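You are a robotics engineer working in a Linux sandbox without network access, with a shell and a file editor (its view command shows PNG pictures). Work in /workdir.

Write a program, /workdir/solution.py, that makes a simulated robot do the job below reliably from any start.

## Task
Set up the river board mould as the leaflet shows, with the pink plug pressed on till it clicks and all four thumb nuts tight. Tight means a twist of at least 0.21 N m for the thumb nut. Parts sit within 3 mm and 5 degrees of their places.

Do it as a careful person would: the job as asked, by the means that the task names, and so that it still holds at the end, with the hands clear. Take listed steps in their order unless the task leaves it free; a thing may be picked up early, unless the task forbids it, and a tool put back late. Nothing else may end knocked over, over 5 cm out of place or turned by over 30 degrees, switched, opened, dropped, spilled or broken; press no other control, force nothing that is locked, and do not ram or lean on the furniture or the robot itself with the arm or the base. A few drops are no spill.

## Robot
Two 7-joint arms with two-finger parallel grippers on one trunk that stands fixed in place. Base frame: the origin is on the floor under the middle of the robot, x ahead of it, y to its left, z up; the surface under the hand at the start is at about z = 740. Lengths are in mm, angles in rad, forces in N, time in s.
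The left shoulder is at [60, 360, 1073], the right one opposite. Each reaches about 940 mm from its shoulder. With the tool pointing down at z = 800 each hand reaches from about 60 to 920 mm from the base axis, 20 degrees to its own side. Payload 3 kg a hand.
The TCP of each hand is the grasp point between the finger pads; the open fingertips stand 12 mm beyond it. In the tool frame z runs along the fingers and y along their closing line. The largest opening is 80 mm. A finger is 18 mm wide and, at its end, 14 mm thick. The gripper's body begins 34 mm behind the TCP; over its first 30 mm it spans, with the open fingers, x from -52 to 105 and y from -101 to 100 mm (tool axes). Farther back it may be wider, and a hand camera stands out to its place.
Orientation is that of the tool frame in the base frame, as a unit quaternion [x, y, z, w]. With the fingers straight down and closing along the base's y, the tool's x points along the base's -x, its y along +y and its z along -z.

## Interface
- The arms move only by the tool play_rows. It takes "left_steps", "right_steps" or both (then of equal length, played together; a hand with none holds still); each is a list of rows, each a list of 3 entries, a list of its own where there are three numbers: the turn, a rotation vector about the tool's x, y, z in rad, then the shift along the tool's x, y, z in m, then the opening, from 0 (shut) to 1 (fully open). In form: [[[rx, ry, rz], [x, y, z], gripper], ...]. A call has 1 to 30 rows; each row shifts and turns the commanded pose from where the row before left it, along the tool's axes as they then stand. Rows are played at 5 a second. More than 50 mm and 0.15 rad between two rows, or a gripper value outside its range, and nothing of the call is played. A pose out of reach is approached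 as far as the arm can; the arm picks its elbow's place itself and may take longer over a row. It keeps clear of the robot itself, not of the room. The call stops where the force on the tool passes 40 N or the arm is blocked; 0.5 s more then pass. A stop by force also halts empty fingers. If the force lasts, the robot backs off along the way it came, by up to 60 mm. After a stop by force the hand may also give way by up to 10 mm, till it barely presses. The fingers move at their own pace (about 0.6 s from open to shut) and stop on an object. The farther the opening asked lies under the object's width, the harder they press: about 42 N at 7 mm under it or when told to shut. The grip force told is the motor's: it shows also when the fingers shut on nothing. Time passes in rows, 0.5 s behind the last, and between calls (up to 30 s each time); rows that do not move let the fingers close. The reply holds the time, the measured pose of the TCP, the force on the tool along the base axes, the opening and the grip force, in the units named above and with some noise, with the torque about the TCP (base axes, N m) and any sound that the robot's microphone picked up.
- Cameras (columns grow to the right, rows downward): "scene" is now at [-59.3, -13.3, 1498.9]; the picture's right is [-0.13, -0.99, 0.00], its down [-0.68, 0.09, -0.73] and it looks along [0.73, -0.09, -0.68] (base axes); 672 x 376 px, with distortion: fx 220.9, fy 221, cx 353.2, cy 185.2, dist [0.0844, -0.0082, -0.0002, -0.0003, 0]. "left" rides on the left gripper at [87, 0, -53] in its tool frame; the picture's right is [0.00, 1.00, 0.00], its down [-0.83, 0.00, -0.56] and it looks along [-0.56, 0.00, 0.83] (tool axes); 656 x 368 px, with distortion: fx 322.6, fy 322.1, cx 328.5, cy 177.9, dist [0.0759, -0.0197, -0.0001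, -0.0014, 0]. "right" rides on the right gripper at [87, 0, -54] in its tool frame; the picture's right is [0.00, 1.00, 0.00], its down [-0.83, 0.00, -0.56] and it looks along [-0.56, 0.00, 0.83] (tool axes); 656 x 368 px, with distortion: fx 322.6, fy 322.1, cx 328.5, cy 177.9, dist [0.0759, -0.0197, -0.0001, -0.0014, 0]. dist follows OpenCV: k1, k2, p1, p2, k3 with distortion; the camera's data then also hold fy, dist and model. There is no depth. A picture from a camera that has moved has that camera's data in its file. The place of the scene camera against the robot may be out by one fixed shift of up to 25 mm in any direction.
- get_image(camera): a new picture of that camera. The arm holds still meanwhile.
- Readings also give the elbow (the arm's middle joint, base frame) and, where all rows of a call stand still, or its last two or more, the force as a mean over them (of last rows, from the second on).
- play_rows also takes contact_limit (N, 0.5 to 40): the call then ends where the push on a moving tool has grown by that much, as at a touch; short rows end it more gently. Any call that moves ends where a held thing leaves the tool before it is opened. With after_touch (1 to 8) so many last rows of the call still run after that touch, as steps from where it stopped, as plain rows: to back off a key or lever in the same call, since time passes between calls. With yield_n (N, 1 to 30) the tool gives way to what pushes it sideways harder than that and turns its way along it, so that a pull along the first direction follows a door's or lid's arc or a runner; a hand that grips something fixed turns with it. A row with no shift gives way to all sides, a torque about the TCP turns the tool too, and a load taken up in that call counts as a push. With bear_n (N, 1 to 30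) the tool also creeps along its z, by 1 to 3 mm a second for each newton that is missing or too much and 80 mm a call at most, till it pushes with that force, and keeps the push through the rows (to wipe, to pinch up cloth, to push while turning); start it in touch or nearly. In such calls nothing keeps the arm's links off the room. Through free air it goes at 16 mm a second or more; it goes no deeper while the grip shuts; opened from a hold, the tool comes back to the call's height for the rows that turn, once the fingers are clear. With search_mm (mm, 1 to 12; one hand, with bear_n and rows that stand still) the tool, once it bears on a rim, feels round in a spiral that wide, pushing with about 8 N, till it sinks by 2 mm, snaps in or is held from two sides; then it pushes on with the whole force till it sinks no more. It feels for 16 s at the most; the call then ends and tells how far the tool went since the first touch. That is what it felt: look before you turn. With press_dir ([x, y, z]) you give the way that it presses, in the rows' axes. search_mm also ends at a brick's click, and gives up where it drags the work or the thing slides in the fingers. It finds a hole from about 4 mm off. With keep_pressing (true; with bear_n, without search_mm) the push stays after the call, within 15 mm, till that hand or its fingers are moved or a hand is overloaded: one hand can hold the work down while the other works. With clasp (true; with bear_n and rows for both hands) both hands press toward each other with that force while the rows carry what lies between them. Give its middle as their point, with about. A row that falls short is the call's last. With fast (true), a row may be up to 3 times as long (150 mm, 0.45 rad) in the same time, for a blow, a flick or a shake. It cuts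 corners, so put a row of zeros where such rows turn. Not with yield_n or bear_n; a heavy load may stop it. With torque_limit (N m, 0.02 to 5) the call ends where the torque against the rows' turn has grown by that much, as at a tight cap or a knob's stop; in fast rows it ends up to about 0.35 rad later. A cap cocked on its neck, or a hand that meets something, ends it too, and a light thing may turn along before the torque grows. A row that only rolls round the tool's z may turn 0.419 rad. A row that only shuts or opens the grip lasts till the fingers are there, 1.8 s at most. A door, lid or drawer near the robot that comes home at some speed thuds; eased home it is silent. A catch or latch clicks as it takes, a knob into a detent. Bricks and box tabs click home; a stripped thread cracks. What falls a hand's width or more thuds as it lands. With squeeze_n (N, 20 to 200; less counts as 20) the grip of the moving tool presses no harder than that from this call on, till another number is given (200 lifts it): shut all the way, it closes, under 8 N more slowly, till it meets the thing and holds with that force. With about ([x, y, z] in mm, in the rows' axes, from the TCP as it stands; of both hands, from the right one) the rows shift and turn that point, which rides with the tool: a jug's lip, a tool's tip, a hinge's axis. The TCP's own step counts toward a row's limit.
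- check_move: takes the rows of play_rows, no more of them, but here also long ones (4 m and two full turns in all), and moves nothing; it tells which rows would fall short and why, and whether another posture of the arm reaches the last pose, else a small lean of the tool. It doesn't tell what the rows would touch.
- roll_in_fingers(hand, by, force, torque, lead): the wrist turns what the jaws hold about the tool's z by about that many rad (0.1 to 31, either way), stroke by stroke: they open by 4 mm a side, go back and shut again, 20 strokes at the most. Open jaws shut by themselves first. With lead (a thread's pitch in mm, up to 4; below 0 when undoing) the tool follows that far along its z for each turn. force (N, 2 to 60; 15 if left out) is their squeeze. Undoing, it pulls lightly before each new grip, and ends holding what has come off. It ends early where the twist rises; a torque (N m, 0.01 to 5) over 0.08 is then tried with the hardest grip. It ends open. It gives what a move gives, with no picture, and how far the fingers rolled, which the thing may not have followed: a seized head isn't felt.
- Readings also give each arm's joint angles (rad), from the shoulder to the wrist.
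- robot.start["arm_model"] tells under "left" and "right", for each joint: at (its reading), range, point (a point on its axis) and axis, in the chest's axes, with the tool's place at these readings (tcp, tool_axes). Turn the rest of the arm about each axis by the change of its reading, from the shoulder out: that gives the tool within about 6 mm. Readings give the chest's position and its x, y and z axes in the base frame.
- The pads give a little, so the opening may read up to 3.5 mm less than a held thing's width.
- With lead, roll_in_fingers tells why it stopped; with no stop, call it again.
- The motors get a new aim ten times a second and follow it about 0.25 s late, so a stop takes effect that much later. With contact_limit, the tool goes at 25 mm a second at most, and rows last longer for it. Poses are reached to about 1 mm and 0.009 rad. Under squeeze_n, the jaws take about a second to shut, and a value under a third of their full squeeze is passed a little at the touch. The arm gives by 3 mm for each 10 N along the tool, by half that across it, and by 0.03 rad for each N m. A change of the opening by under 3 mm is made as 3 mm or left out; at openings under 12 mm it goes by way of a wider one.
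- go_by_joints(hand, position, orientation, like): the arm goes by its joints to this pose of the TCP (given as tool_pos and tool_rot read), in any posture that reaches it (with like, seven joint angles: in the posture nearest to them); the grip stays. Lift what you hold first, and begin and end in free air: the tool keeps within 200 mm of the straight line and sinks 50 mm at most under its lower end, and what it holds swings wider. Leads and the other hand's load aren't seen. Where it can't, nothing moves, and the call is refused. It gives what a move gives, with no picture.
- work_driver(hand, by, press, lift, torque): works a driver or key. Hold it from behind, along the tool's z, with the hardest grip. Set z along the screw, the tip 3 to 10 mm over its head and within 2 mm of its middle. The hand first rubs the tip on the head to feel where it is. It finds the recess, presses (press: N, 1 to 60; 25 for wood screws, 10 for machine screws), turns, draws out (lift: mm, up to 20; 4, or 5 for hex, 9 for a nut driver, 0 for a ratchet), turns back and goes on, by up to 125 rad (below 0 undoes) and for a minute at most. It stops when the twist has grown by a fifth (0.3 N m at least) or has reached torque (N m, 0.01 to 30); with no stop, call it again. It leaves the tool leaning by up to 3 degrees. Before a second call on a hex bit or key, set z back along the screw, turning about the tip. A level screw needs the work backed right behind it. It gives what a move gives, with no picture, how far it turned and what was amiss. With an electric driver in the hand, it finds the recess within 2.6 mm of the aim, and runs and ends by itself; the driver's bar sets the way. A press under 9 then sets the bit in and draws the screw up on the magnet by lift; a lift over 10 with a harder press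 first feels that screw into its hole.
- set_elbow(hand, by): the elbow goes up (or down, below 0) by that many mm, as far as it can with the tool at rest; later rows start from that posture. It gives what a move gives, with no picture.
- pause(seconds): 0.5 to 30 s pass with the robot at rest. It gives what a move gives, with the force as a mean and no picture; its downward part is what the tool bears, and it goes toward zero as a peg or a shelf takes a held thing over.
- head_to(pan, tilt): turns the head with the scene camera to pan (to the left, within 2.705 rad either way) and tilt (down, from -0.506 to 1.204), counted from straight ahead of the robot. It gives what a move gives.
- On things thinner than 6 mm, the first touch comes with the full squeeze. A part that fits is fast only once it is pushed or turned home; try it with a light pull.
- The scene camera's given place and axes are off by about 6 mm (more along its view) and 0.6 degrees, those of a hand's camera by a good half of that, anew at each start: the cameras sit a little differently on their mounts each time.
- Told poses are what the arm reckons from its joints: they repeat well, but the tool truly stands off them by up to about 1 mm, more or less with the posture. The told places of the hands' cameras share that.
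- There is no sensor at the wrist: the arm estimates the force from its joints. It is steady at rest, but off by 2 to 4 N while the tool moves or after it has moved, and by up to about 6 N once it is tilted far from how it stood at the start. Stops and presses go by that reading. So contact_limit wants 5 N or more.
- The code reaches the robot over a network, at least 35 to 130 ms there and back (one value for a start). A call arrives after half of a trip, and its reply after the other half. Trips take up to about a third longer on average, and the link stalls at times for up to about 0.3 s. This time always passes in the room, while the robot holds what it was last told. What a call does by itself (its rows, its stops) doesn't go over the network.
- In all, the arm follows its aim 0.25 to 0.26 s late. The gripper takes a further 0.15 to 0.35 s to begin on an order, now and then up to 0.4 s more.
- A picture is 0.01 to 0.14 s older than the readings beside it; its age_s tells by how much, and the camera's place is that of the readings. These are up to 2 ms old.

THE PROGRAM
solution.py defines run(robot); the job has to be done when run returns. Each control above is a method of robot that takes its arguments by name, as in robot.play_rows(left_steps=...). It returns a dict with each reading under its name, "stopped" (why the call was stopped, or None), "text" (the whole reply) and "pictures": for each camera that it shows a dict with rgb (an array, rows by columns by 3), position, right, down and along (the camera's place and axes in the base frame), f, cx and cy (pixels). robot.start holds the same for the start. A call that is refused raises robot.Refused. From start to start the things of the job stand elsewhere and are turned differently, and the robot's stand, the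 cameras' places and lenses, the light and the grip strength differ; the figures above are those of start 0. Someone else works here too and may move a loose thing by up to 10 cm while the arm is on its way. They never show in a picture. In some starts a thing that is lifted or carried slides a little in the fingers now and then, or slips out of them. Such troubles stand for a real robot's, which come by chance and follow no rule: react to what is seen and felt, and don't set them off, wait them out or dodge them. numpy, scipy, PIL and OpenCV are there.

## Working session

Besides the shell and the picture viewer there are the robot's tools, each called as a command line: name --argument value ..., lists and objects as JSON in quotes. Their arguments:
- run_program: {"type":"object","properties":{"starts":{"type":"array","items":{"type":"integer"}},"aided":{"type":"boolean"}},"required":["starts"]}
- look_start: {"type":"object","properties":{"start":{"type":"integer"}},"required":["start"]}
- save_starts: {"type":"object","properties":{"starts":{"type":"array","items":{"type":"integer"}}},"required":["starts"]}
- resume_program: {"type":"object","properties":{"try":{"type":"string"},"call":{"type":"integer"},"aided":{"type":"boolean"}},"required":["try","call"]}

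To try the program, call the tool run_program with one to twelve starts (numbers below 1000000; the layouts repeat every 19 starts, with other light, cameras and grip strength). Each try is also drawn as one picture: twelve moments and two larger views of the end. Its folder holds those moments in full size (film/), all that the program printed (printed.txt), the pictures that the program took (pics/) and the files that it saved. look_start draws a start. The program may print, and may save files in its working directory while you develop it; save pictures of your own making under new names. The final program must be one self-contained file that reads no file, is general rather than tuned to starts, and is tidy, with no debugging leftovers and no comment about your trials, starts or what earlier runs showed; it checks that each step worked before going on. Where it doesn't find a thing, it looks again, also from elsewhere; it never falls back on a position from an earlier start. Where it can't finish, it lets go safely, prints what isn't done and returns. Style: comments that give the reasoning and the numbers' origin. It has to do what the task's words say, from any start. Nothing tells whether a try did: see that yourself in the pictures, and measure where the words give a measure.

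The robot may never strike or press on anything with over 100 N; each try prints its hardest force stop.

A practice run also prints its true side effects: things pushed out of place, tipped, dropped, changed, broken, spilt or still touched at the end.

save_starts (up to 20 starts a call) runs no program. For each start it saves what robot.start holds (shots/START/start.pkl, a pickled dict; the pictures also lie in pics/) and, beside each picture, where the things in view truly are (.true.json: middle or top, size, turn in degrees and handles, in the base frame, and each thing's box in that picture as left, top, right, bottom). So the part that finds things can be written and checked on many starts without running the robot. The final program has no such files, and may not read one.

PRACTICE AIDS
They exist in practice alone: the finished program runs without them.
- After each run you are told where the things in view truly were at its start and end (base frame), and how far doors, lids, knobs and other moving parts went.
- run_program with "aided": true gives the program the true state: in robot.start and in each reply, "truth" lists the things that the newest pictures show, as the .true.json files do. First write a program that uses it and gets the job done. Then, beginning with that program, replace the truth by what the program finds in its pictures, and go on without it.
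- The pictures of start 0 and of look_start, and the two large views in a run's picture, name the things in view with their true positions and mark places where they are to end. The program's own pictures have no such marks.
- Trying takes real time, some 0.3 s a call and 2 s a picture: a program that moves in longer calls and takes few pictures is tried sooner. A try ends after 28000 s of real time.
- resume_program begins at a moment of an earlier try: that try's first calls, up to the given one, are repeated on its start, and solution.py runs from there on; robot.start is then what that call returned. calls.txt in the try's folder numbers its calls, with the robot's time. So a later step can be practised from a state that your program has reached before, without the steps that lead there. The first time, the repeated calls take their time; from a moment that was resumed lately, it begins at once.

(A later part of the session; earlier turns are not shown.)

```bash
cd /workdir; cat src/30_vision.py src/35_search.py
```

```text
# ---------------------------------------------------------------- seeing
# Things are measured by fitting their models to the edges in the hand cameras' pictures.

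class View:
    """A picture with the pose at which it was taken: the tool's, or else the head camera's."""

    def __init__(self, arm, picture):
        self.arm = arm
        if arm:
            self.tool, self.fingers = arm.tool, finger_shape(round(arm.gap), 1.0)
        else:
            axes = [picture[axis] for axis in ("right", "down", "along")]
            self.tool = pose(np.transpose(axes), picture["position"])
        self.focal = np.array([picture["f"], picture["fy"]])
        self.centre = np.array([picture["cx"], picture["cy"]])
        self.lens = picture["dist"]
        self.image = cv2.GaussianBlur(picture["rgb"].astype(np.float32), (0, 0), 0.7)
        self.size = np.array(self.image.shape[1::-1])
        self.nudge = np.eye(4)              # this posture's own error, where it is known

    @property
    def camera(self):
        return self.tool @ self.nudge @ self.arm.mount if self.arm else self.tool

    def project(self, points):
        """Pixels of points in the base frame; far off the picture for those it cannot show."""
        local = carry(inverse(self.camera), points)
        depth = np.maximum(local[..., 2], 1.0)
        x, y = np.clip(local[..., 0] / depth, -1.5, 1.5), np.clip(local[..., 1] / depth, -1.5, 1.5)
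        k1, k2, p1, p2, k3 = self.lens
        r2 = x * x + y * y
        gain = 1 + r2 * (k1 + r2 * (k2 + r2 * k3))
        bent = np.stack([x * gain + 2 * p1 * x * y + p2 * (r2 + 2 * x * x),
                         y * gain + 2 * p2 * x * y + p1 * (r2 + 2 * y * y)], axis=-1)
        return bent * self.focal + self.centre

    def contains(self, pixels, border=5):
        return np.all((pixels > border) & (pixels < self.size - border), axis=-1)

    def sample(self, pixels, image=None):
        pixels = pixels.astype(np.float32)
        return cv2.remap(self.image if image is None else image, pixels[..., 0], pixels[..., 1],
                         cv2.INTER_LINEAR, borderMode=cv2.BORDER_REPLICATE)

    def shows(self, points, thing, others):
        """Which points on a thing are not hidden by itself, the fingers or other things."""
        eye = self.camera[:3, 3]
        into = inverse(thing.pose)
        shown = ~thing.shape.hides(carry(into, eye), carry(into, points), -0.4)
        # An edge close beside another thing's outline is as good as hidden, but one that only
        # touches that thing is not: so the others are grown and the points drawn toward the eye.
        drawn = points + 3 * unit(eye - points)
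        for shape, frame in [(self.fingers, self.tool)] + [
                (other.shape, other.pose) for other in others if other is not thing]:
            into = inverse(frame)
            shown &= ~shape.hides(carry(into, eye), carry(into, drawn), 0.6)
        return shown


class Profiles:
    """The picture's edge strength across each visible edge sample of a thing."""

    STEP = 0.5                              # px between the values of a profile
    FAINT = 7.0                             # grey levels a px; the grain stays under that

    def __init__(self, view, thing, others, reach):
        eye = view.camera[:3, 3]
        edges = thing.shape.seen_from(carry(inverse(thing.pose), eye))
        edges = edges[view.contains(view.project(carry(thing.pose, edges[:, 0])))]
        points, vectors = carry(thing.pose, edges[:, 0]), edges[:, 1:6] @ thing.pose[:3, :3].T
        pixels = view.project(points)
        tangent = unit(view.project(points + 0.1 * vectors[:, 0]) - pixels)
        normal = tangent[:, ::-1] * [1, -1]
        keep = view.shows(points, thing, others)
        for face in (1, 2):                 # the two edges of a face seen edge on run together
            width = abs(dot(view.project(points + vectors[:, face + 2]) - pixels, normal))
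            keep &= (width > 3) | (width < 0.7) | (dot(vectors[:, face], eye - points) < 0)
        edges, points, pixels, tangent, normal = (
            values[keep] for values in (edges, points, pixels, tangent, normal))
        self.view, self.count, self.points, self.local = view, len(points), points, edges[:, 0]
        # px across the edge for a mm of shift along each base axis, and for a twist of the thing
        self.rate = np.stack([dot(view.project(points + 0.05 * axis) - pixels, normal) / 0.05
                              for axis in np.eye(3)], axis=-1)
        self.jacobian = self.twist_rate(thing.pose)
        # The models are good to a tenth of a millimetre, which counts close to the camera.
        self.slack = np.hypot(edges[:, 6, 0], 0.1) * norm(self.rate, axis=1)
        half = int(reach / self.STEP) + 2
        self.offsets = np.arange(-half, half + 1) * self.STEP
        self.strength = np.zeros((self.count, len(self.offsets)), np.float32)
        if self.count:
            line = pixels[:, None] + normal[:, None] * self.offsets[:, None]
            colours = sum(view.sample(line + k * tangent[:, None]) for k in (-1, 0, 1)) / 3
            self.strength[:, 1:-1] = norm(colours[:, 2:] - colours[:, :-2], axis=2)

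    def twist_rate(self, frame):
        """px across each edge for a twist of the thing in the axes of a frame."""
        rate = self.rate @ frame[:3, :3]
        return np.c_[rate, np.cross(carry(inverse(frame), self.points), rate)]

    def peaks(self):
        """From 0 to 1 at each peak of the strength: a strong edge counts little more than a fair one."""
        strength = self.strength
        top = (strength >= np.roll(strength, 1, 1)) & (strength >= np.roll(strength, -1, 1))
        return top * strength ** 2 / (strength ** 2 + (1.5 * self.FAINT) ** 2)

    def nearest(self, width):
        """The offset in px of the best edge near each sample, and its weight in a fit."""
        merit = self.peaks() * np.sqrt(self.strength) * np.exp(-0.5 * (self.offsets / width) ** 2)
        rows, best = np.arange(self.count), merit[:, 2:-2].argmax(axis=1) + 2
        before, peak, after = (self.strength[rows, best + k] for k in (-1, 0, 1))
        bend = np.minimum(before - 2 * peak + after, -1e-3)
        offset = self.offsets[best] + self.STEP * np.clip(0.5 * (before - after) / bend, -1, 1)
        variance = 0.3 ** 2 + self.slack ** 2 + (0.6 * self.FAINT / (peak + 0.1)) ** 2
        weight = (merit[rows, best] > 0) / variance / (1 + (offset / width) ** 2 / variance) ** 2
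        self.found = (peak > 0.7 * self.FAINT) & (abs(offset) < 1.2 + self.slack)
        return offset, weight / 4           # neighbouring samples share their errors


def best_twist(jacobian, peaks, spread):
    """The twist, within the spread, that lays the most edge samples on their profiles' peaks."""
    every = 1 + len(peaks) // 600
    jacobian, peaks = jacobian[::every] * spread / Profiles.STEP, peaks[::every].astype(np.float32)
    rows, middle = np.arange(len(peaks)), peaks.shape[1] // 2
    # Samples of a kind that is rare (the ends of a long part) count for more than the many others.
    share = dot(jacobian @ inverse(jacobian.T @ jacobian + np.eye(6)), jacobian)
    weight = np.sqrt(share) / np.sqrt(share).sum()

    def scores(trials, blur):
        kernel = np.exp(-0.5 * (np.arange(-12, 13) * Profiles.STEP / blur) ** 2)
        spreaded = np.max([np.roll(peaks, k - 12, 1) * v for k, v in enumerate(kernel)], axis=0)
        columns = np.clip(np.rint(trials @ jacobian.T).astype(int) + middle, 0, 2 * middle)
        return spreaded[rows, columns] @ weight - 0.004 * dot(trials, trials)

    random = np.random.default_rng(0)
    trials = np.vstack([np.zeros(6), random.normal(size=(2500, 6)) * 1.2])
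    for blur, keep in ((2.0, 60), (1.4, 30), (1.0, 15), (0.8, 1)):
        best = trials[np.argsort(-scores(trials, blur))[:keep]]
        scatter = inverse(jacobian.T @ jacobian / len(rows) / (3 * blur) ** 2 + 3 * np.eye(6))
        trials = np.vstack([best, best[random.integers(keep, size=1200)]
                            + random.multivariate_normal(np.zeros(6), scatter, 1200)])
    return best[0] * spread


def adjust(twists, spreads, terms):
    """One least-squares step for some twists, each expected to lie within its spread.

    A term holds the numbers of the twists that it depends on, the px across some edges for these
    twists, and the edges' offsets and weights. Gives the new twists and their doubts.
    """
    scale = spreads.ravel()
    matrix, vector = np.eye(scale.size), -twists.ravel() / scale
    for numbers, jacobian, offset, weight in terms:
        index = np.add.outer(6 * np.array(numbers), np.arange(6)).ravel()
        jacobian = jacobian * scale[index]
        matrix[np.ix_(index, index)] += jacobian.T * weight @ jacobian
        vector[index] += jacobian.T @ (weight * offset)
    covariance = inverse(matrix)
    return (twists + spreads * (covariance @ vector).reshape(-1, 6),
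            spreads * np.sqrt(np.diag(covariance)).reshape(-1, 6))


class Fit:
    """The motion that lays the edges of a group of things on those in some views.

    The spread says how far off the group may be: shifts and turns along the axes of the frame
    (the first thing's, if none is given). The other things have a little play against the first.
    The support is the share of the models' edges that the pictures then show.
    """

    PLAY = 0.3

    def __init__(self, group, views, others, spread, frame=None):
        frame = group[0].pose if frame is None else frame
        others = [other for other in others if other not in group]
        spreads = np.array([spread] + [
            np.array([1, 1, 0.5, 1e-3, 1e-3, 2 / thing.kind.size[0] if thing.kind.period else 1e-6])
            * self.PLAY * (1e-3 if thing is group[0] else 1) for thing in group])
        twists, doubts = np.zeros_like(spreads), spreads
        self.support, self.count, self.views = 0.0, 0, 0

        def place():
            self.twist, self.doubt = twists[0], doubts[0]
            self.motion = frame @ from_twist(self.twist) @ inverse(frame)
            self.poses = [self.motion @ thing.pose @ from_twist(own)
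                          for thing, own in zip(group, twists[1:])]
            self.pose = self.poses[0]

        def measure(reach):
            place()
            trial = [Thing(thing.kind, where) for thing, where in zip(group, self.poses)]
            profiles = [(number, Profiles(view, thing, trial + others, reach))
                        for view in views for number, thing in enumerate(trial, 1)]
            return [(number, p, p.twist_rate(self.motion @ frame))
                    for number, p in profiles if p.count]

        seen = measure(1)
        if seen:
            jacobian = np.vstack([rate for _, _, rate in seen])
            wander = norm(jacobian * spread, axis=1).max()
            peaks = np.vstack([p.peaks() for _, p, _ in measure(min(3 * wander + 6, 60))])
            twists[0] = best_twist(jacobian, peaks, spreads[0])
        for width in (2.0, 1.5, 1.2, 1.0):
            seen = measure(3)
            if not seen:
                break
            twists, doubts = adjust(twists, spreads, [
                ((0, number), np.c_[rate, p.jacobian], *p.nearest(width)) for number, p, rate in seen])
            found = np.hstack([p.found for _, p, _ in seen])
            sharp = np.hstack([1 / (1 + 2 * p.slack) for _, p, _ in seen])
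            self.support, self.count = found @ sharp / sharp.sum(), len(found)
            self.views = len({p.view for _, p, _ in seen if p.count > 15})
        place()


def lying(kind, mm, degrees, height=0.6):
    """The spread of a thing that lies flat."""
    return [mm, mm, height, 0.05 * DEG, 0.05 * DEG, degrees * DEG if kind.period else 1e-6]


def calibrate(views, things, widths):
    """Finds how the cameras sit on the hands, together with the poses of things that lie flat.

    From differently turned views the things agree only if the mounts are right. Each view may be
    off by the arm's own error in that posture; the things share one error in height.
    """
    arms = list(dict.fromkeys(view.arm for view in views))
    blocks = arms + views + things + ["height"]
    spreads = np.array([[4, 4, 4, DEG, DEG, DEG]] * len(arms)
                       + [[0.4, 0.4, 0.4, 0.08 * DEG, 0.08 * DEG, 0.08 * DEG]] * len(views)
                       + [[10, 10, 0.1, 1e-4, 1e-4, 5 * DEG]] * len(things)
                       + [[1e-3, 1e-3, 10, 1e-5, 1e-5, 1e-5]])
    twists = np.zeros((len(blocks), 6))
    twists[:len(arms + views)] = ([to_twist(inverse(MOUNT) @ arm.mount) for arm in arms]
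                                  + [to_twist(view.nudge) for view in views])
    first = [thing.pose for thing in things]
    for width in widths:
        terms = []
        for view, thing in itertools.product(views, things):
            guess = thing.pose
            if width > 3:                   # far off as yet: let this view find the thing by itself
                thing.pose = Fit([thing], [view], things, [5, 5, 4, 1e-3, 1e-3, DEG]).pose
            p = Profiles(view, thing, things, 3)
            if p.count:
                offset, weight = p.nearest(min(width, 2))
                offset += dot(p.rate, p.points - carry(guess, p.local))
                terms.append(([blocks.index(block) for block in (view.arm, view, thing, "height")],
                              np.c_[-p.twist_rate(view.camera), -p.twist_rate(view.tool),
                                    p.jacobian, p.twist_rate(np.eye(4))], offset, weight))
            thing.pose = guess
        twists, _ = adjust(twists, spreads, terms)
        for arm in arms:
            arm.mount = MOUNT @ from_twist(twists[blocks.index(arm)])
        for view in views:
            view.nudge = from_twist(twists[blocks.index(view)])
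        for thing, frame in zip(things, first):
            thing.pose = shift(0, 0, twists[-1, 2]) @ frame @ from_twist(twists[blocks.index(thing)])
# ---------------------------------------------------------------- finding
# The pictures are laid onto the level plane of a part's top. Only what truly lies in that plane
# falls on the same spot in all of them, and there the top's outline and hue are looked for.

SEARCH = (330, 620)                         # how far from the base parts are looked for, along x, y


def plan_view(views, plane, xs, ys, hue):
    """For each cell of a plane: its edge's doubled angle as a vector, and how near its hue is."""
    points = carry(plane, np.stack([*np.meshgrid(xs, ys), np.zeros((len(ys), len(xs)))], axis=-1))
    total, seen = np.zeros((len(ys), len(xs), 3), np.float32), 0
    for view in views:
        pixels = view.project(points)
        colours = np.log(view.sample(pixels) + 5)
        dy, dx = np.gradient(colours, axis=(0, 1))
        edge = np.dstack([dot(dx, dx) - dot(dy, dy), 2 * dot(dx, dy)])
        edge /= norm(edge, axis=2, keepdims=True) + 0.07 ** 2     # a step of 7 % counts half
        miss = (colours[..., ::2] - colours[..., 1:2] - hue) / (0.12 + 0.25 * np.abs(hue))
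        weight = (view.contains(pixels) * norm(points - view.camera[:3, 3], axis=2) ** -4)[..., None]
        total += weight * np.dstack([edge, np.exp(-0.5 * dot(miss, miss))])
        seen += weight
    return total / (seen + 1e-20)


def candidates(kind, views, ground, half_size, cell, count):
    """The likeliest poses of a part that lies on a level ground, with their scores up to 1."""
    edges = kind.shape.edges
    edges = edges[(abs(edges[:, 1, 2]) < 0.1) & (edges[:, 2, 2] > -0.5)]
    top = np.median(edges[:, 0, 2])
    edges = edges[abs(edges[:, 0, 2] - top) < 1]
    radius = norm(edges[:, 0, :2], axis=1).max()
    reach = int(radius / cell) + 2
    xs, ys = (cell * np.arange(-half // cell - reach, half // cell + reach) for half in half_size)
    plan = plan_view(views, ground @ shift(0, 0, top), xs, ys, kind.hue).astype(np.float32)
    xs, ys = xs[reach:-reach], ys[reach:-reach]
    yaws = np.arange(0, kind.period or 1e-6, 2 * cell / radius)
    best, best_yaw = np.zeros((2, len(ys), len(xs)), np.float32)
    for yaw in yaws:
        points, out = (carry(turn(0, 0, yaw), v) for v in (edges[:, 0], np.cross(edges[:, 1], UP)))
        template = np.zeros((2 * reach + 1, 2 * reach + 1, 3), np.float32)
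        for channel, where, value in ((0, points, out[:, 0] ** 2 - out[:, 1] ** 2),
                                      (1, points, 2 * out[:, 0] * out[:, 1]),
                                      (2, points - 1.5 * cell * out, 1)):
            column, row = np.rint(where[:, :2].T / cell).astype(int) + reach
            np.add.at(template[..., channel], (row, column), value / len(edges) / 2)
        score = cv2.matchTemplate(plan, template, cv2.TM_CCORR)
        best_yaw[score > best] = yaw
        best = np.maximum(best, score)
    rows, columns = np.nonzero((best > 0) & (best == cv2.dilate(best, np.ones((7, 7)))))
    found = [(best[i, j], ground @ level(xs[j], ys[i], 0, best_yaw[i, j]))
             for i, j in zip(rows, columns)]
    return sorted(found, key=lambda candidate: -candidate[0])[:count]


def find(kind, count, views, mat, known):
    """Up to so many parts of a kind on the mat, beside the things that are known.

    Bars and washers may lie on sticks. A part counts only if its whole model fits two views or
    more. Score and support add up to 1.6 or more for true parts, and to 1.4 at most for others.
    """
    def free(thing, others):
        return all(other.distance(kind.shape, thing.pose) > -1.5 for other in others)

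    fits = []
    for height in (STICK.size[2], 0) if kind in (BAR, WASHER) else (0,):
        for score, frame in candidates(kind, views, mat @ shift(0, 0, height), SEARCH, 2, count + 14):
            if score > 0.45 and free(Thing(kind, frame), known):
                for flip in (0, np.pi) if kind.period > np.pi else (0,):
                    fit = Fit([Thing(kind, frame @ turn(0, 0, flip))], views, known,
                              lying(kind, 1.5, 1, 1.5))
                    fits.append((score + fit.support * (fit.views > 1), Thing(kind, fit.pose)))
    found = []
    for merit, thing in sorted(fits, key=lambda fit: -fit[0]):
        if merit > 1.5 and len(found) < count and free(thing, known + found):
            found.append(thing)
    return found
```

```bash
cd /workdir; cat src/40_arm.py src/50_plan.py src/60_bench.py
```

```text
# ---------------------------------------------------------------- the arms

DOWN = pose(np.diag([-1.0, 1.0, -1.0]))     # fingers down, closing along y
FULL_OPENING = 80.0
ROW_MM, ROW_RAD = 40.0, 0.13                # under the 50 mm and 0.15 rad that a row may have
SETTLE_ROWS = 2                             # with a call's last 0.5 s, time to come to rest
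STRETCH = 709.0                             # shoulder to wrist; the arm gives up at 715
# The hand camera as the robot's description gives it: right, down, along and place.
MOUNT = pose(Rotation.from_matrix([[0, -0.827, -0.562], [1, 0, 0], [0, -0.562, 0.827]])
             .as_matrix(), (86.6, 0, -53.3))


class Trouble(Exception):
    """A step that could not be done."""


def upright(position, yaw, tilt=0.0):
    """A tool pose; a tilt above 0 lifts the camera and makes it look more steeply down."""
    return level(*position, yaw) @ turn(0, tilt, 0) @ DOWN


class Arm:
    def __init__(self, robot, name):
        self.robot, self.name = robot, name
        self.side = 1 if name == "left" else -1
        model, chest = robot.start["arm_model"][name], robot.start["chest position"]
        self.shoulder = np.add(chest, model["point"][1])
        wrist = np.array(model["tool_axes"]) @ np.subtract(model["point"][5], model["tcp"])
        self.wrist_out, self.wrist_back = norm(wrist[:2]), -wrist[2]
        # The last joint reads 0 with the camera toward the shoulder; the arms are mirrored.
        self.roll_range = sorted(self.side * np.array(model["range"][6]))
        self.mount = MOUNT
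        self.read(robot.start)
        self.load = None                    # the move whose thing it holds
        self.aim = self.tool                # rows count from the commanded pose, so track it
        self.opening = min(self.gap, FULL_OPENING)
        self.home = upright(self.shoulder + [380, 90 * self.side, -40], 0)

    def read(self, reply):
        rotation = Rotation.from_quat(reply[self.name + "_tool_rot"]).as_matrix()
        self.tool = pose(rotation, reply[self.name + "_tool_pos"])
        self.gap = reply[self.name + "_finger_gap"]
        self.force = np.array(reply[self.name + "_force"])
        self.reply = reply
        return reply

    # -- reach

    def posture(self, tools):
        """How far the wrist is from the shoulder, and the last joint's angle, at tool poses."""
        x, y, z = np.einsum("...ij,...i->j...", tools[..., :3, :3], self.shoulder - tools[..., :3, 3])
        middle = np.mean(self.roll_range)
        return (np.hypot(np.hypot(x, y) - self.wrist_out, z + self.wrist_back),
                middle + wrap(np.arctan2(y, x) - middle))

    def strain(self, tools):
        """0 for an easy pose, rising to 1 at the limits of reach; above 1 is out of reach."""
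        stretch, roll = self.posture(tools)
        spare = np.minimum(roll - self.roll_range[0], self.roll_range[1] - roll)
        return np.max([0 * roll, 1 + (stretch - STRETCH) / 25, 1 + (5 - spare / DEG) / 15], axis=0)

    def heading(self, tool):
        """The tool's yaw, unwound the way that the last joint has to go, and its tilt."""
        toward = tool[:2, 3] - self.shoulder[:2]
        natural = np.arctan2(toward[1], toward[0]) + self.posture(tool)[1]
        yaw = natural + wrap(yaw_of(tool @ DOWN) - natural)
        return np.r_[yaw, to_twist(turn(0, 0, -yaw) @ tool @ DOWN)[3:5]]

    def line(self, start, goal, step=ROW_MM):
        """Poses from start to goal, one for each row. A thing that is held level stays level."""
        a, b = (np.r_[frame[:3, 3], self.heading(frame)] for frame in (start, goal))
        count = int(np.ceil(max(norm((b - a)[:3]) / step, norm((b - a)[3:]) / ROW_RAD, 1e-6)))
        return [level(*p[:4]) @ turn(p[4], p[5], 0) @ DOWN
                for p in np.linspace(a, b, count + 1)[1:]]

    # -- moves

    def play(self, poses, **options):
        """Plays one row for each pose and tells why they were stopped, if they were."""
        for first in range(0, len(poses), 30):
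            rows, start = [], self.aim
            for frame in poses[first:first + 30]:
                twist = to_twist(inverse(self.aim) @ frame)
                rows.append([twist[3:].tolist(), (twist[:3] / 1000).tolist(),
                             float(self.opening / FULL_OPENING)])
                self.aim = frame
            reply = self.read(self.robot.play_rows(**{self.name + "_steps": rows}, **options))
            stopped = reply["stopped"]
            if stopped and "on the row's line" in stopped:
                way = unit(self.aim[:3, 3] - start[:3, 3])
                self.aim = shift(*way * dot(way, self.tool[:3, 3] - start[:3, 3])) @ start
            elif stopped or "bear_n" in options:
                self.aim = self.tool
            if stopped and "left the tool" in stopped:
                raise Trouble(f"the part slipped out of the {self.name} hand")
            if stopped:
                return stopped
        return None

    def glide(self, *goals, step=ROW_MM, settle=SETTLE_ROWS, **options):
        """Goes through the goals in straight lines and comes to rest at the last."""
        poses = [self.aim]
        for goal in goals:
            poses += self.line(poses[-1], goal, step)
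        return self.play(poses[1:] + poses[-1:] * settle, **options)

    def move(self, *goals, step=ROW_MM, exact=False):
        """A move through free air, corrected by the pose that the arm then tells.

        The joints stick and slip, so half a millimetre is as exact as it gets.
        """
        stopped = self.glide(*goals, step=step)
        for _ in range(4):
            miss = to_twist(inverse(goals[-1]) @ self.tool)
            if stopped or (norm(miss[:2]) < (0.5 if exact else 2) and abs(miss[2]) < 2
                           and norm(miss[3:]) < (0.25 if exact else 0.6) * DEG):
                break
            self.aim = self.tool
            stopped = self.glide(goals[-1], step=step)
        if stopped or norm(self.tool[:3, 3] - goals[-1][:3, 3]) > 3.5:
            raise Trouble(f"the {self.name} hand did not get where it should: {stopped}")

    def grip(self, opening, **options):
        self.opening = float(np.clip(opening, 0, FULL_OPENING))
        return self.play([self.aim] * 3, **options)

    def look_at(self, point, distance, yaw, tilt):
        """Looks at a point from a distance, or as near to that as the arm reaches with ease."""
        inward = unit((self.shoulder - point) * [1, 1, 0])
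        for short, lean in itertools.product(range(0, 400, 30), (0, -10, 10, -20, 20)):
            tool = upright((0, 0, 0), yaw, tilt + lean * DEG)
            tool[:3, 3] = point + short * inward - carry(tool @ self.mount, [0, 0, distance])
            if self.strain(tool) < 0.9:
                self.move(tool)
                break
        return self.look()

    def look(self):
        self.view = View(self, self.robot.get_image(camera=self.name)["pictures"][self.name])
        return self.view
# ---------------------------------------------------------------- choosing a grip

ROOM = 1.5                                  # the least room between the hand and anything
TAKING, LEAVING = 10.0, 6.0                 # the opening beyond a part's width
CARRY = 135.0                               # the TCP over the mat: a held wall clears the studs by 15
TILTS = np.arange(-25, 31, 5) * DEG


class Hold:
    """A way to hold a part from above, across its width.

    The hand may tilt about its closing line, which reaches farther; it grips less well then.
    """

    def __init__(self, kind, x, tip, tilt, yaw):
        def span(half):
            return kind.shape.skin[abs(kind.shape.skin[:, 0] - x) < half, 1]

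        self.width, contact = np.ptp(span(9)), (max(tip, 0) + kind.size[2]) / 2
        centre = (x, (span(9).min() + span(9).max()) / 2, contact)
        self.tilt, self.lowest = tilt, tip - 9 * abs(np.sin(tilt))
        self.tool = upright(centre, yaw, tilt) @ shift(0, 0, (contact - tip) / np.cos(tilt) - TIP)
        # Where the fingertips reach under the part, it is let go that much over its place.
        self.drop = max(0.0, ROOM + 0.6 - self.lowest)
        slant = self.width - np.ptp(span(3.5))          # of a slab's wavy edge under the pad
        self.cost = abs(x) / 40 + abs(tilt) / (15 * DEG) + abs(tip - kind.tips[0]) / 6 + slant / 3


@functools.lru_cache(maxsize=None)
def holds(kind):
    offsets = np.arange(-40, 41, 5) if kind.period else [0]
    yaws = (0, np.pi) if kind.period > np.pi else (0,)
    return [Hold(kind, *values) for values in itertools.product(offsets, kind.tips, TILTS, yaws)]


def has_room(tool, opening, things):
    hand = hand_shape(round(opening))
    nearest_first = sorted(things, key=lambda thing: norm(thing.pose[:3, 3] - tool[:3, 3]))
    return all(thing.distance(hand, tool) > ROOM for thing in nearest_first)


class Move:
    """One arm's way to take a thing from its origin to a goal; the grasp is the tool's pose on it."""

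    def __init__(self, cost, arm, hold, thing, take, leave):
        self.cost, self.arm, self.hold, self.thing = cost, arm, hold, thing
        self.grasp = inverse(thing.pose) @ take
        self.origin, self.goal = thing.pose, leave @ inverse(self.grasp)


def best_move(arms, thing, goal, others, mat, upright_only=False):
    """The easiest move of a thing to a goal, or None if no hand can make it."""
    kind, options = thing.kind, []
    usable = [hold for hold in holds(kind) if not (upright_only and hold.tilt)
              and (hold.lowest > 0 or thing.pose[2, 3] > mat + 4)]
    for arm in arms:
        ends = []
        for frame in (thing.pose, goal):
            tools = np.array([frame @ spin for spin in kind.turns]) @ np.array(
                [shift(0, 0, hold.drop * (frame is goal)) @ hold.tool
                 for hold in usable])[:, None]
            raised = tools.copy()
            raised[..., 2, 3] = mat + CARRY
            strain = np.maximum(arm.strain(tools), arm.strain(raised))
            costs = np.where(strain < 1, 1.5 * strain + 0.05 * abs(arm.posture(tools)[1]), np.inf)
            ends.append([[(cost[i], tool[i]) for i in np.argsort(cost) if cost[i] < np.inf]
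                         for cost, tool in zip(costs, tools)])
        options += [(hold.cost + takes[0][0] + leaves[0][0], arm, hold, takes, leaves)
                    for hold, takes, leaves in zip(usable, *ends) if takes and leaves]

    def first_free(poses, opening, itself):
        return next((tool for _, tool in poses if has_room(tool, opening, others + [itself])), None)

    for cost, arm, hold, takes, leaves in sorted(options, key=lambda option: option[0]):
        leave = first_free(leaves, hold.width + LEAVING, Thing(kind, goal))
        take = None if leave is None else first_free(takes, hold.width + TAKING, thing)
        if take is not None:
            return Move(cost, arm, hold, thing, take, leave)
    return None
# ---------------------------------------------------------------- the bench

QUARTER = np.pi / 2
SLAB_EDGE = 55.2            # the leaflet draws it at 56; this leaves the walls room to go down
GROOVE = 116.0
# The leaflet's steps: the part, its places in the mould's frame, and the height at which it
# first meets the pin, stud, groove or walls that guide it.
STEPS = [
    (PLUG, [level(*PIN, PLATE)], PLATE + 10),
    (WALNUT, [level(max(WALNUT_WIDTHS) / 2 - SLAB_EDGE, 0, PLATE, -QUARTER)], PLATE),
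    (MAPLE, [level(SLAB_EDGE - max(MAPLE_WIDTHS) / 2, 0, PLATE, -QUARTER)], PLATE),
    (LONG_WALL, [level(-67, 0, PLATE, -QUARTER), level(67, 0, PLATE, QUARTER)], STUD_TOP),
    (END_WALL, [level(0, y, PLATE) for y in (GROOVE, -GROOVE)], WALL_TOP),
    (BLOCK, [level(0, y, PLATE + 20) for y in (55, -55)], WALL_TOP),
    (BAR, [level(0, y, WALL_TOP) for y in (55, -55)], STUD_TOP),
    (WASHER, [level(x, y, BAR_TOP) for x, y in STUDS], STUD_TOP),
    (NUT, [level(x, y, BAR_TOP + 3) for x, y in STUDS], STUD_TOP),
]
NEEDED = {kind: len(places) for kind, places, _ in STEPS}
LARGE, SMALL = (LONG_WALL, MAPLE, WALNUT, BAR, END_WALL, BLOCK), (PLUG, NUT, WASHER)
TABLE = 740.0               # about; the robot's description says so
# Each hand's looks over its side of the bench: how far out from the base's middle, from what
# distance, and the tool's inward yaw and tilt in degrees. They are turned widely against each
# other so that they show every part from several sides and bring out the camera's mount.
LOOKS = [(300, 300, 0, 10), (330, 300, 90, 10), (170, 300, 170, 25), (70, 260, 100, -5),
         (60, 260, -50, 10)]
# Where a look is taken again, it is moved ahead and outward by this much.
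ELSEWHERE = [(40, 0), (0, 70), (90, 40), (-60, -30), (60, 140)]


class Bench:
    """What is known of the things on the bench, and the looks that find it out."""

    def __init__(self, robot):
        self.robot = robot
        self.arms = [Arm(robot, name) for name in ("right", "left")]
        self.mould = []     # the base, then the parts that are in their places
        self.loose = []     # the parts that still lie about
        self.fixed = []     # what else the hands have to keep off
        self.rounds = itertools.cycle(ELSEWHERE)

    @property
    def frame(self):
        return self.mould[0].pose

    @property
    def mat(self):
        return self.frame[2, 3]

    def around(self, thing=None):
        return [other for other in self.mould + self.loose + self.fixed if other is not thing]

    def missing(self, kind):
        return NEEDED[kind] - sum(thing.kind is kind for thing in self.mould + self.loose)

    def make_way(self, arm=None):
        for other in self.arms:
            if other is not arm and not np.allclose(other.aim, other.home, atol=2):
                other.move(other.home)

    def look_over(self, looks):
        ahead, aside = next(self.rounds)
        views = []
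        for arm in self.arms:
            self.make_way(arm)
            arm.opening = FULL_OPENING
            for out, distance, yaw, tilt in looks:
                point = carry(self.frame, [ahead, arm.side * (out + aside), 20])
                views.append(arm.look_at(point, distance, -arm.side * yaw * DEG, tilt * DEG))
        return views

    def find_base(self):
        """The head camera shows the base to within 50 mm; a hand's then tells its height by its size."""
        pictures = self.robot.start["pictures"]
        for pan in (0.0, -0.6, 0.6, None):
            for _, rough in candidates(BASE, [View(None, pictures["scene"])],
                                       shift(600, 0, TABLE), (300, 600), 4, 1):
                arm = self.arms[int(rough[1, 3] > 0)]
                self.make_way(arm)
                view = arm.look_at(rough[:3, 3] + [0, 0, 30], 400, 0, 10 * DEG)
                score, frame = max(
                    (found for z in range(-24, 41, 8) for found in
                     candidates(BASE, [view], shift(*rough[:2, 3], TABLE + z), (90, 90), 3, 1)),
                    key=lambda found: found[0])
                if score > 0.6:             # 0.72 for the base, under 0.5 for anything else
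                    self.mould = [Thing(BASE, frame)]
                    return view
            if pan is not None:
                self.make_way()
                self.robot.head_to(pan=pan, tilt=0.75)
                pictures = self.robot.get_image(camera="scene")["pictures"]
        raise Trouble("the mould base is not to be seen")

    def survey(self):
        """The first look at everything, which also tells how the hand cameras sit."""
        views = [self.find_base()]
        base = self.mould[0]
        base.pose = base.pose @ turn(0, 0, wrap(yaw_of(base.pose), np.pi) - yaw_of(base.pose))
        views += self.look_over(LOOKS)
        calibrate(views, self.mould, (5, 4, 2, 1.5))
        self.find_mould_anew(views)
        for kinds in (LARGE, SMALL):
            self.find_loose(kinds, views)
            calibrate(views, self.mould + self.loose, (2, 1.5, 1.2, 1))
        self.note_surroundings(views)

    def survey_again(self):
        """Keeps what still lies where it was, and looks for the rest."""
        views = self.look_over(LOOKS[:3])
        self.find_mould_anew(views)
        for thing in list(self.loose):
            fit = Fit([thing], views, self.around(), lying(thing.kind, 1.5, 1))
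            thing.pose = fit.pose
            if fit.support < 0.8:
                self.loose.remove(thing)
        self.find_loose(LARGE + SMALL, views)
        self.note_surroundings(views)

    def find_mould_anew(self, views):
        """Only the pin tells the base's ends apart, so both ways round are tried."""
        def fit_at(frame):
            group = [thing.moved(frame @ inverse(self.frame)) for thing in self.mould]
            return Fit(group, views, self.loose, lying(BASE, 2, 1))

        for search in (False, True):
            frames = ([frame for _, frame in candidates(BASE, views, self.frame, (130, 130), 2, 3)]
                      if search else [self.frame])
            fit = max((fit_at(frame @ turn(0, 0, flip)) for frame in frames for flip in (0, np.pi)),
                      key=lambda fit: fit.support)
            if fit.support > 0.75:
                self.move_mould(level(*fit.pose[:2, 3], self.mat, yaw_of(fit.pose)) @ inverse(self.frame))
                return
        raise Trouble("the mould is not to be seen")

    def move_mould(self, motion):
        for thing in self.mould:
            thing.pose = motion @ thing.pose

    def find_loose(self, kinds, views):
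        for kind in kinds:
            if self.missing(kind):
                self.loose += find(kind, self.missing(kind), views, self.frame, self.mould + self.loose)

    def note_surroundings(self, views):
        """The sticks under the washers, and a fence that leans away beyond the kit's far edge.

        The leaflet stands out there, and the pictures do not tell how far it is.
        """
        self.fixed = [thing for thing in self.fixed if thing.kind is STICK]
        for thing in self.loose:
            ground = shift(*thing.pose[:2, 3], self.mat)
            if (thing.kind is WASHER and thing.pose[2, 3] > self.mat + 4
                    and all(norm(stick.pose[:3, 3] - ground[:3, 3]) > 15 for stick in self.fixed)):
                self.fixed += [Thing(STICK, frame) for _, frame in
                               candidates(STICK, views, ground, (6, 6), 1, 1)]
        points = np.vstack([carry(inverse(self.frame) @ thing.pose, thing.shape.skin)
                            for thing in self.mould + self.loose])
        self.far_edge = max(getattr(self, "far_edge", 0), points[:, 0].max())
        self.fixed.append(Thing(FENCE, self.frame @ shift(self.far_edge + 25, 0, 0) @ turn(0, 15 * DEG, 0)))
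```

```bash
cd /workdir; cat src/70_job.py; cat dev/log.py dev/x3.py
```

```text
# ---------------------------------------------------------------- the job

class Job(Bench):
    def raised(self, tool):
        return shift(0, 0, max(self.mat + CARRY - tool[2, 3], 0)) @ tool

    def rise(self, arm, slowly):
        """Goes straight up to the carrying height, the first so many mm gently."""
        clear = shift(0, 0, slowly) @ arm.aim
        top = self.raised(clear)
        stopped = arm.play(arm.line(arm.aim, clear, 8) + arm.line(clear, top, 20) + [top] * SETTLE_ROWS)
        if stopped:
            raise Trouble(f"the {arm.name} hand could not rise: {stopped}")

    # -- taking

    def take(self, move):
        """Grips a loose thing, after a look from high up and one from close by, and lifts it."""
        arm, thing, name = move.arm, move.thing, move.thing.kind.name
        self.make_way(arm)
        arm.opening = move.hold.width + TAKING
        for near in (False, True):
            tool = thing.pose @ move.grasp
            arm.move(shift(0, 0, 28) @ tool if near else self.raised(tool))
            fit = Fit([thing], [arm.look()], self.around(), lying(thing.kind, 1.5 if near else 4, 1))
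            if fit.support < 0.65:
                raise Trouble(f"the {name} is not where it was")
            thing.pose = move.origin = fit.pose
        tool = thing.pose @ move.grasp
        if arm.glide(tool, step=4, contact_limit=10):
            if arm.tool[2, 3] > tool[2, 3] + 1.5:
                raise Trouble(f"the fingers met something beside the {name}")
            arm.aim = shift(0, 0, 0.5) @ arm.tool
        arm.grip(0)
        if not -4.5 < arm.gap - move.hold.width < 2:
            raise Trouble(f"the fingers missed the {name}")
        # The pads centre and square it; only its place between them is as it was seen.
        miss = to_twist(inverse(arm.tool) @ tool)
        move.held = from_twist(miss * [1, 0, 1, 0, 1, 0]) @ inverse(move.grasp)
        arm.load = move
        self.rise(arm, 40)
        self.see_in_hand(move, arm.look(), 0.6)

    def see_in_hand(self, move, view, across=0.2):
        """Corrects where the thing sits in the fingers. It may have slid between the pads."""
        arm, kind = move.arm, move.thing.kind
        model = Thing(SQUEEZED_PLUG if kind is PLUG else kind, arm.tool @ move.held)
        yaw = across * DEG if kind.period else 1e-6
        still, slid = (Fit([model], [view], [], [x, across, z, 0.3 * DEG, pitch * DEG, yaw], arm.tool)
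                       for x, z, pitch in ((0.2, 0.2, 0.15), (3, 2.5, 3)))
        fit = slid if slid.support > max(still.support + 0.3, 0.7) else still
        move.thing.pose, move.held = fit.pose, inverse(arm.tool) @ fit.pose

    # -- placing

    def find_mould(self, views, near):
        """Moves the mould to where some views show it, judged near one pose on it."""
        near = shift(*near[:3, 3])
        fit = Fit(self.mould, views, self.around(), [1.5, 1.5, 0.5, 0.03 * DEG, 0.03 * DEG, 0.4 * DEG], near)
        if fit.support < 0.5:
            raise Trouble("the mould is not where it was")
        self.move_mould(near @ level(*fit.twist[:2], 0, fit.twist[5]) @ inverse(near))
        return fit

    def sight(self, move, tool):
        """A pose near the tool's from which the held thing hides least of the base."""
        def doubt(offset):
            trial = copy.copy(move.arm.view)
            trial.tool = self.raised(tool @ shift(*offset, 0))
            hiding = self.around(move.thing) + [Thing(move.thing.kind, trial.tool @ move.held)]
            if move.arm.strain(trial.tool) >= 1:
                return np.inf
            rate = Profiles(trial, self.mould[0], hiding, 1).twist_rate(tool @ move.held)
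            weights = np.array([1, 1, 0, 0, 0, norm(move.thing.kind.size[:2]) ** 2 / 4])
            prior = np.diag(np.array([2, 2, 0.5, 1e-3, 1e-3, 0.01]) ** -2)
            return weights @ np.diag(inverse(rate.T @ rate + prior))

        offsets = itertools.product((0, 35), (-50, 0, 50))
        return self.raised(tool @ shift(*min(offsets, key=doubt), 0))

    def in_grooves(self, goal, fit):
        """An end wall's goal, moved to where the long walls' grooves are; these walls have play."""
        ends = [min(carry(where, [[x, 7, 0] for x in (GROOVE, -GROOVE)]),
                    key=lambda end: norm(end - goal[:3, 3]))
                for thing, where in zip(self.mould, fit.poses) if thing.kind is LONG_WALL]
        x, y, _ = ends[1] - ends[0]
        return (shift(*np.mean(ends, axis=0)[:2] - goal[:2, 3], 0) @ goal
                @ turn(0, 0, wrap(np.arctan2(y, x) - yaw_of(goal), np.pi)))

    def aim_at(self, move, seat, rise):
        """Brings the held thing just over its seat; returns the tool pose that puts it there.

        The last look shows both in one picture, so that the arm's own errors drop out.
        """
        arm, views = move.arm, []
        for near in (False, True):
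            tool = self.frame @ seat @ inverse(move.held)
            if near:
                arm.move(self.raised(tool), shift(0, 0, rise + 9) @ tool)
            else:
                arm.move(self.raised(arm.aim), self.sight(move, tool))
            views.append(arm.look())
            self.see_in_hand(move, views[-1])
            fit = self.find_mould(views, self.frame @ seat)
        goal = self.frame @ seat
        return (self.in_grooves(goal, fit) if move.thing.kind is END_WALL else goal) @ inverse(move.held)

    def lower(self, arm, tool, rise, beyond):
        """Lowers the hand to a pose and a little beyond, or till it touches; tells how far it stays above."""
        arm.move(shift(0, 0, rise + 3.5) @ tool, exact=True)
        entered, end = shift(0, 0, max(rise - 4, -beyond)) @ tool, shift(0, 0, -beyond) @ tool
        stopped = arm.play(arm.line(arm.aim, entered, 1.5) + arm.line(entered, end, 3) + [end], contact_limit=8)
        for _ in range(2):                  # it has entered but binds: give way sideways and go on
            above = arm.tool[2, 3] - tool[2, 3]
            if stopped and 1.5 < above < rise - 3:
                arm.aim = arm.tool
                stopped = arm.glide(shift(0, 0, -above - beyond) @ arm.aim, step=2.5, contact_limit=10)
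        return arm.tool[2, 3] - tool[2, 3]

    def leave(self, move):
        move.arm.load = None
        move.arm.grip(move.hold.width + LEAVING)
        self.rise(move.arm, 16)

    def set_down(self, move, goal):
        """Sets the held thing down on the bench."""
        tool = goal @ inverse(move.held)
        move.arm.move(self.raised(move.arm.aim), self.raised(tool), shift(0, 0, 12) @ tool)
        move.arm.glide(shift(0, 0, -1.5) @ tool, step=2, contact_limit=8)
        move.thing.pose = goal
        self.leave(move)

    def press_plug(self, arm, tool):
        """The arm gives by 3 mm for each 10 N, so 30 N want 9 mm beyond the seat, and some to spare."""
        arm.glide(shift(0, 0, -13) @ tool, step=1, contact_limit=28)

    def tighten(self, arm):
        for _ in range(6):
            reply = arm.read(self.robot.roll_in_fingers(hand=arm.name, by=31, lead=1.0, torque=0.3))
            arm.aim = arm.tool
            if reply["stopped"] or "twist" in reply["text"]:
                break

    def check(self, move, place):
        """Measures where the thing has come to lie, and counts it to the mould if that is its place."""
        thing, view = move.thing, move.arm.look()
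        thing.pose = self.frame @ place
        self.find_mould([view], thing.pose)
        thing.pose = self.frame @ place
        spread = [1.5, 1.5, 0.3, 0.1 * DEG, 0.1 * DEG, DEG if thing.kind.period else 1e-6]
        fit = Fit([thing], [view], self.around(), spread)
        thing.pose = fit.pose
        self.loose.remove(thing)
        self.mould.append(thing)

    def fit_part(self, move, place, entry):
        arm, kind = move.arm, move.thing.kind
        seat = inverse(self.frame) @ move.goal
        rise = entry - seat[2, 3]
        self.take(move)
        for _ in range(3):
            tool = self.aim_at(move, seat, rise)
            above = self.lower(arm, tool, rise, 0 if kind is WASHER else 2.5)
            if above < max(rise - 3, 2) or kind is NUT:
                break
        else:
            raise Trouble(f"the {kind.name} would not go in")
        if kind is PLUG:
            self.press_plug(arm, tool)
        if kind is NUT:
            self.tighten(arm)
        self.leave(move)
        self.check(move, place)

    # -- choosing

    def plan(self, thing, goal, last=True):
        """A nut is turned about the tool's axis, so the hand that puts it on has to be upright."""
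        return best_move(self.arms, thing, goal, self.around(thing), self.mat, last and thing.kind is NUT)

    def choose(self, kind, places):
        """The easiest move of the best pairing of parts with places; None where it needs two moves."""
        parts = [thing for thing in self.loose if thing.kind is kind]
        if not parts:
            raise Trouble(f"no {kind.name} is to be seen")
        moves = [[self.plan(thing, self.frame @ place) for place in places] for thing in parts]
        costs = np.array([[move.cost if move else 10 for move in row] for row in moves])
        i, j = min(zip(*linear_sum_assignment(costs)), key=lambda pair: costs[pair])
        return parts[i], j, moves[i][j]

    def bring_nearer(self, thing, goal):
        """Moves a thing to a free spot beside the mould, from which a hand can take it to its goal."""
        options = []
        for x, y, yaw in itertools.product(range(-50, 131, 30), range(-260, 261, 40), (0, np.pi)):
            spot = Thing(thing.kind, self.frame @ level(x, y, 0, yaw))
            if (yaw < thing.kind.period or not yaw) and all(
                    other.distance(spot.shape, spot.pose) > 10 for other in self.around(thing)):
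                onward = best_move(self.arms, spot, goal, self.around(thing), self.mat, thing.kind is NUT)
                there = onward and self.plan(thing, spot.pose, last=False)
                if there:
                    options.append((there.cost + onward.cost, there))
        if not options:
            raise Trouble(f"no hand can bring the {thing.kind.name} to its place")
        move = min(options, key=lambda option: option[0])[1]
        self.take(move)
        self.set_down(move, shift(0, 0, 0) @ move.goal)
        thing.pose = shift(0, 0, -move.hold.drop) @ thing.pose

    # -- the whole

    def let_go(self):
        """Puts back what a hand holds, and brings the hands up."""
        for arm in self.arms:
            move, arm.load, arm.aim = arm.load, None, arm.tool
            if move and arm.opening == 0 and arm.gap > move.hold.width - 4.5:
                self.rise(arm, 16)
                self.set_down(move, move.origin)
            elif arm.tool[2, 3] < self.mat + CARRY - 5:
                self.rise(arm, 16)

    def work(self):
        self.survey()
        for kind, places, entry in STEPS:
            places, troubles = list(places), 0
            while places:
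                try:
                    thing, number, move = self.choose(kind, places)
                    if move is None:
                        self.bring_nearer(thing, self.frame @ places[number])
                    else:
                        self.fit_part(move, places[number], entry)
                        del places[number]
                except Trouble as trouble:
                    troubles += 1
                    if troubles > 5:
                        raise
                    print(f"Trying again: {trouble}.")
                    self.let_go()
                    self.survey_again()


def run(robot):
    job = Job(robot)
    try:
        job.work()
        print("The mould is set up.")
    except Trouble as trouble:
        print(f"The mould is not finished: {trouble}.")
        job.let_go()
    job.make_way()
# ---- development logging
import pickle, re, time, sys
LOG=open('log.txt','w'); REC={'views':[],'fits':[]}; STATE={'n':0}
np.set_printoptions(precision=2,suppress=True,linewidth=220)
D6=lambda T:to_twist(T)/[1,1,1,DEG,DEG,DEG]
def note(*a):
    print('#',*[D6(x) if isinstance(x,np.ndarray) and x.shape==(4,4) else (round(x,2) if isinstance(x,float) else x) for x in a],file=LOG,flush=True)
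class Logged:
    def __init__(s,r): s.r=r; s.start=r.start; s.Refused=r.Refused
    def __getattr__(s,name):
        f=getattr(s.r,name)
        def call(**k):
            STATE['n']+=1
            try: r=f(**k)
            except Exception as e:
                print(STATE['n'],name,'REFUSED',e,file=LOG,flush=True); raise
            STATE['last']=r
            if name=='get_image':
                print(STATE['n'],'image',k['camera'],file=LOG,flush=True); return r
            h='left' if 'left_steps' in k or k.get('hand')=='left' else 'right' if 'right_steps' in k or k.get('hand')=='right' else STATE.get('h','right')
            STATE['h']=h
            o={a:(len(b) if a.endswith('steps') else np.round(b,2).tolist() if isinstance(b,(list,float)) else b) for a,b in k.items()}
            extra=[l for l in r['text'].split('\n') if not re.match(r'(t|left_.*?|right_.*?|chest .*?|head .*?|truth):|.* joints allow|stopped in row',l) and l.strip()]
            print(STATE['n'],name[:4],str(o).replace("'",'').replace('_steps',''),'t',r.get('t'),np.array(r[h+'_tool_pos']),'F',np.array(r[h+'_force']),'gap',r[h+'_finger_gap'],r[h+'_grip_force'],(r['stopped'] or '').replace('the force on the tool changed by as much as was asked; the commanded pose now lies on the row\'s line, as far along as the tool got','TOUCH'),' | '.join(extra)[:600] if (r['stopped'] or name!='play_rows' or len(k)>1 or 'sound' in r['text'] or 'hear' in r['text']) else '',file=LOG,flush=True)
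            return r
        return call
_vi=View.__init__
def _view(s,arm,p):
    _vi(s,arm,p); s.id=STATE['n']
    if not arm: return
    REC['views'].append(dict(id=s.id,arm=arm.name,tool=s.tool,gap=arm.gap,meta={k:v for k,v in p.items() if k!='rgb'},truth=STATE['last'].get('truth')))
View.__init__=_view
_fi=Fit.__init__
def _fit(s,group,views,others,spread,frame=None):
    t=time.time(); _fi(s,group,views,others,spread,frame)
    if STATE.get('quiet'): return
    pk=lambda L:[(x.kind.name,x.pose) for x in L]
    REC['fits'].append(dict(group=pk(group),others=pk([o for o in others if o not in group]),views=[(v.id,v.arm.mount,v.nudge) for v in views],spread=spread,frame=frame,motion=s.motion,by=sys._getframe(1).f_code.co_name))
    k=np.array([1,1,1,DEG,DEG,DEG])
    print('  fit',len(REC['fits'])-1,sys._getframe(1).f_code.co_name,group[0].kind.name,len(group),'sup %.2f n %d'%(s.support,s.count),s.twist/k,'+-',s.doubt/k,'%.1fs'%(time.time()-t),file=LOG,flush=True)
Fit.__init__=_fit
def dump(): pickle.dump(REC,open('rec.pkl','wb'))
def wrapm(cls,name,before=None,after=None,quiet=False):
    f=getattr(cls,name)
    def g(s,*a,**k):
        if before: before(s,*a,**k)
        q=STATE.get('quiet'); STATE['quiet']=q or quiet; t=time.time()
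        try: r=f(s,*a,**k)
        except Trouble as e:
            if not getattr(e,'told',0): note('TROUBLE',name,e); e.told=1
            raise
        finally: STATE['quiet']=q
        STATE['dt']=time.time()-t
        if after: after(s,r,*a,**k)
        return r
    setattr(cls,name,g)
def off(arm,tool): return pose(tool[:3,:3]) @ inverse(tool) @ arm.tool @ inverse(pose(tool[:3,:3]))
def stock(s,r):
    note('stock %.0fs'%STATE['dt'],s.frame,{k.name:s.missing(k) for k in NEEDED if s.missing(k)},*[inverse(MOUNT)@a.mount for a in s.arms])
    note('  ',*[t.kind.name[:4]+str(np.rint(D6(inverse(s.frame)@t.pose)[[0,1,2,5]]).astype(int).tolist()).replace(' ','') for t in s.loose+s.fixed])
wrapm(Bench,'survey',after=stock,quiet=True); wrapm(Bench,'survey_again',after=stock,quiet=True)
wrapm(Job,'fit_part',before=lambda s,m,p,e:note('====',m.thing.kind.name,(inverse(s.frame)@m.thing.pose)[:2,3].round(),'->',p[:2,3],m.arm.name,m.hold.tool[:3,3],m.arm.heading(m.goal@m.grasp)/DEG,time.time()-T0))
wrapm(Job,'bring_nearer',before=lambda s,t,g:note('==== STAGE',t.kind.name),after=lambda s,r,t,g:note('staged',inverse(s.frame)@t.pose,STATE['dt']))
wrapm(Job,'lower',after=lambda s,r,a,tool,rise,b:note('lowered','rise',rise,off(a,tool)))
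wrapm(Job,'press_plug',after=lambda s,r,a,tool:note('pressed',off(a,tool)))
wrapm(Job,'see_in_hand',after=lambda s,r,m,v,*a:note('held',m.held@m.grasp))
wrapm(Job,'check',after=lambda s,r,m,p:note('checked',inverse(s.frame@p)@m.thing.pose))
for n in('choose','let_go','take','set_down','tighten'): wrapm(Job,n)
_run=run; T0=time.time()
def run(robot):
    try: _run(Logged(robot))
    except Exception:
        import traceback; traceback.print_exc(file=LOG); raise
    finally: note('END',time.time()-T0); dump()
```

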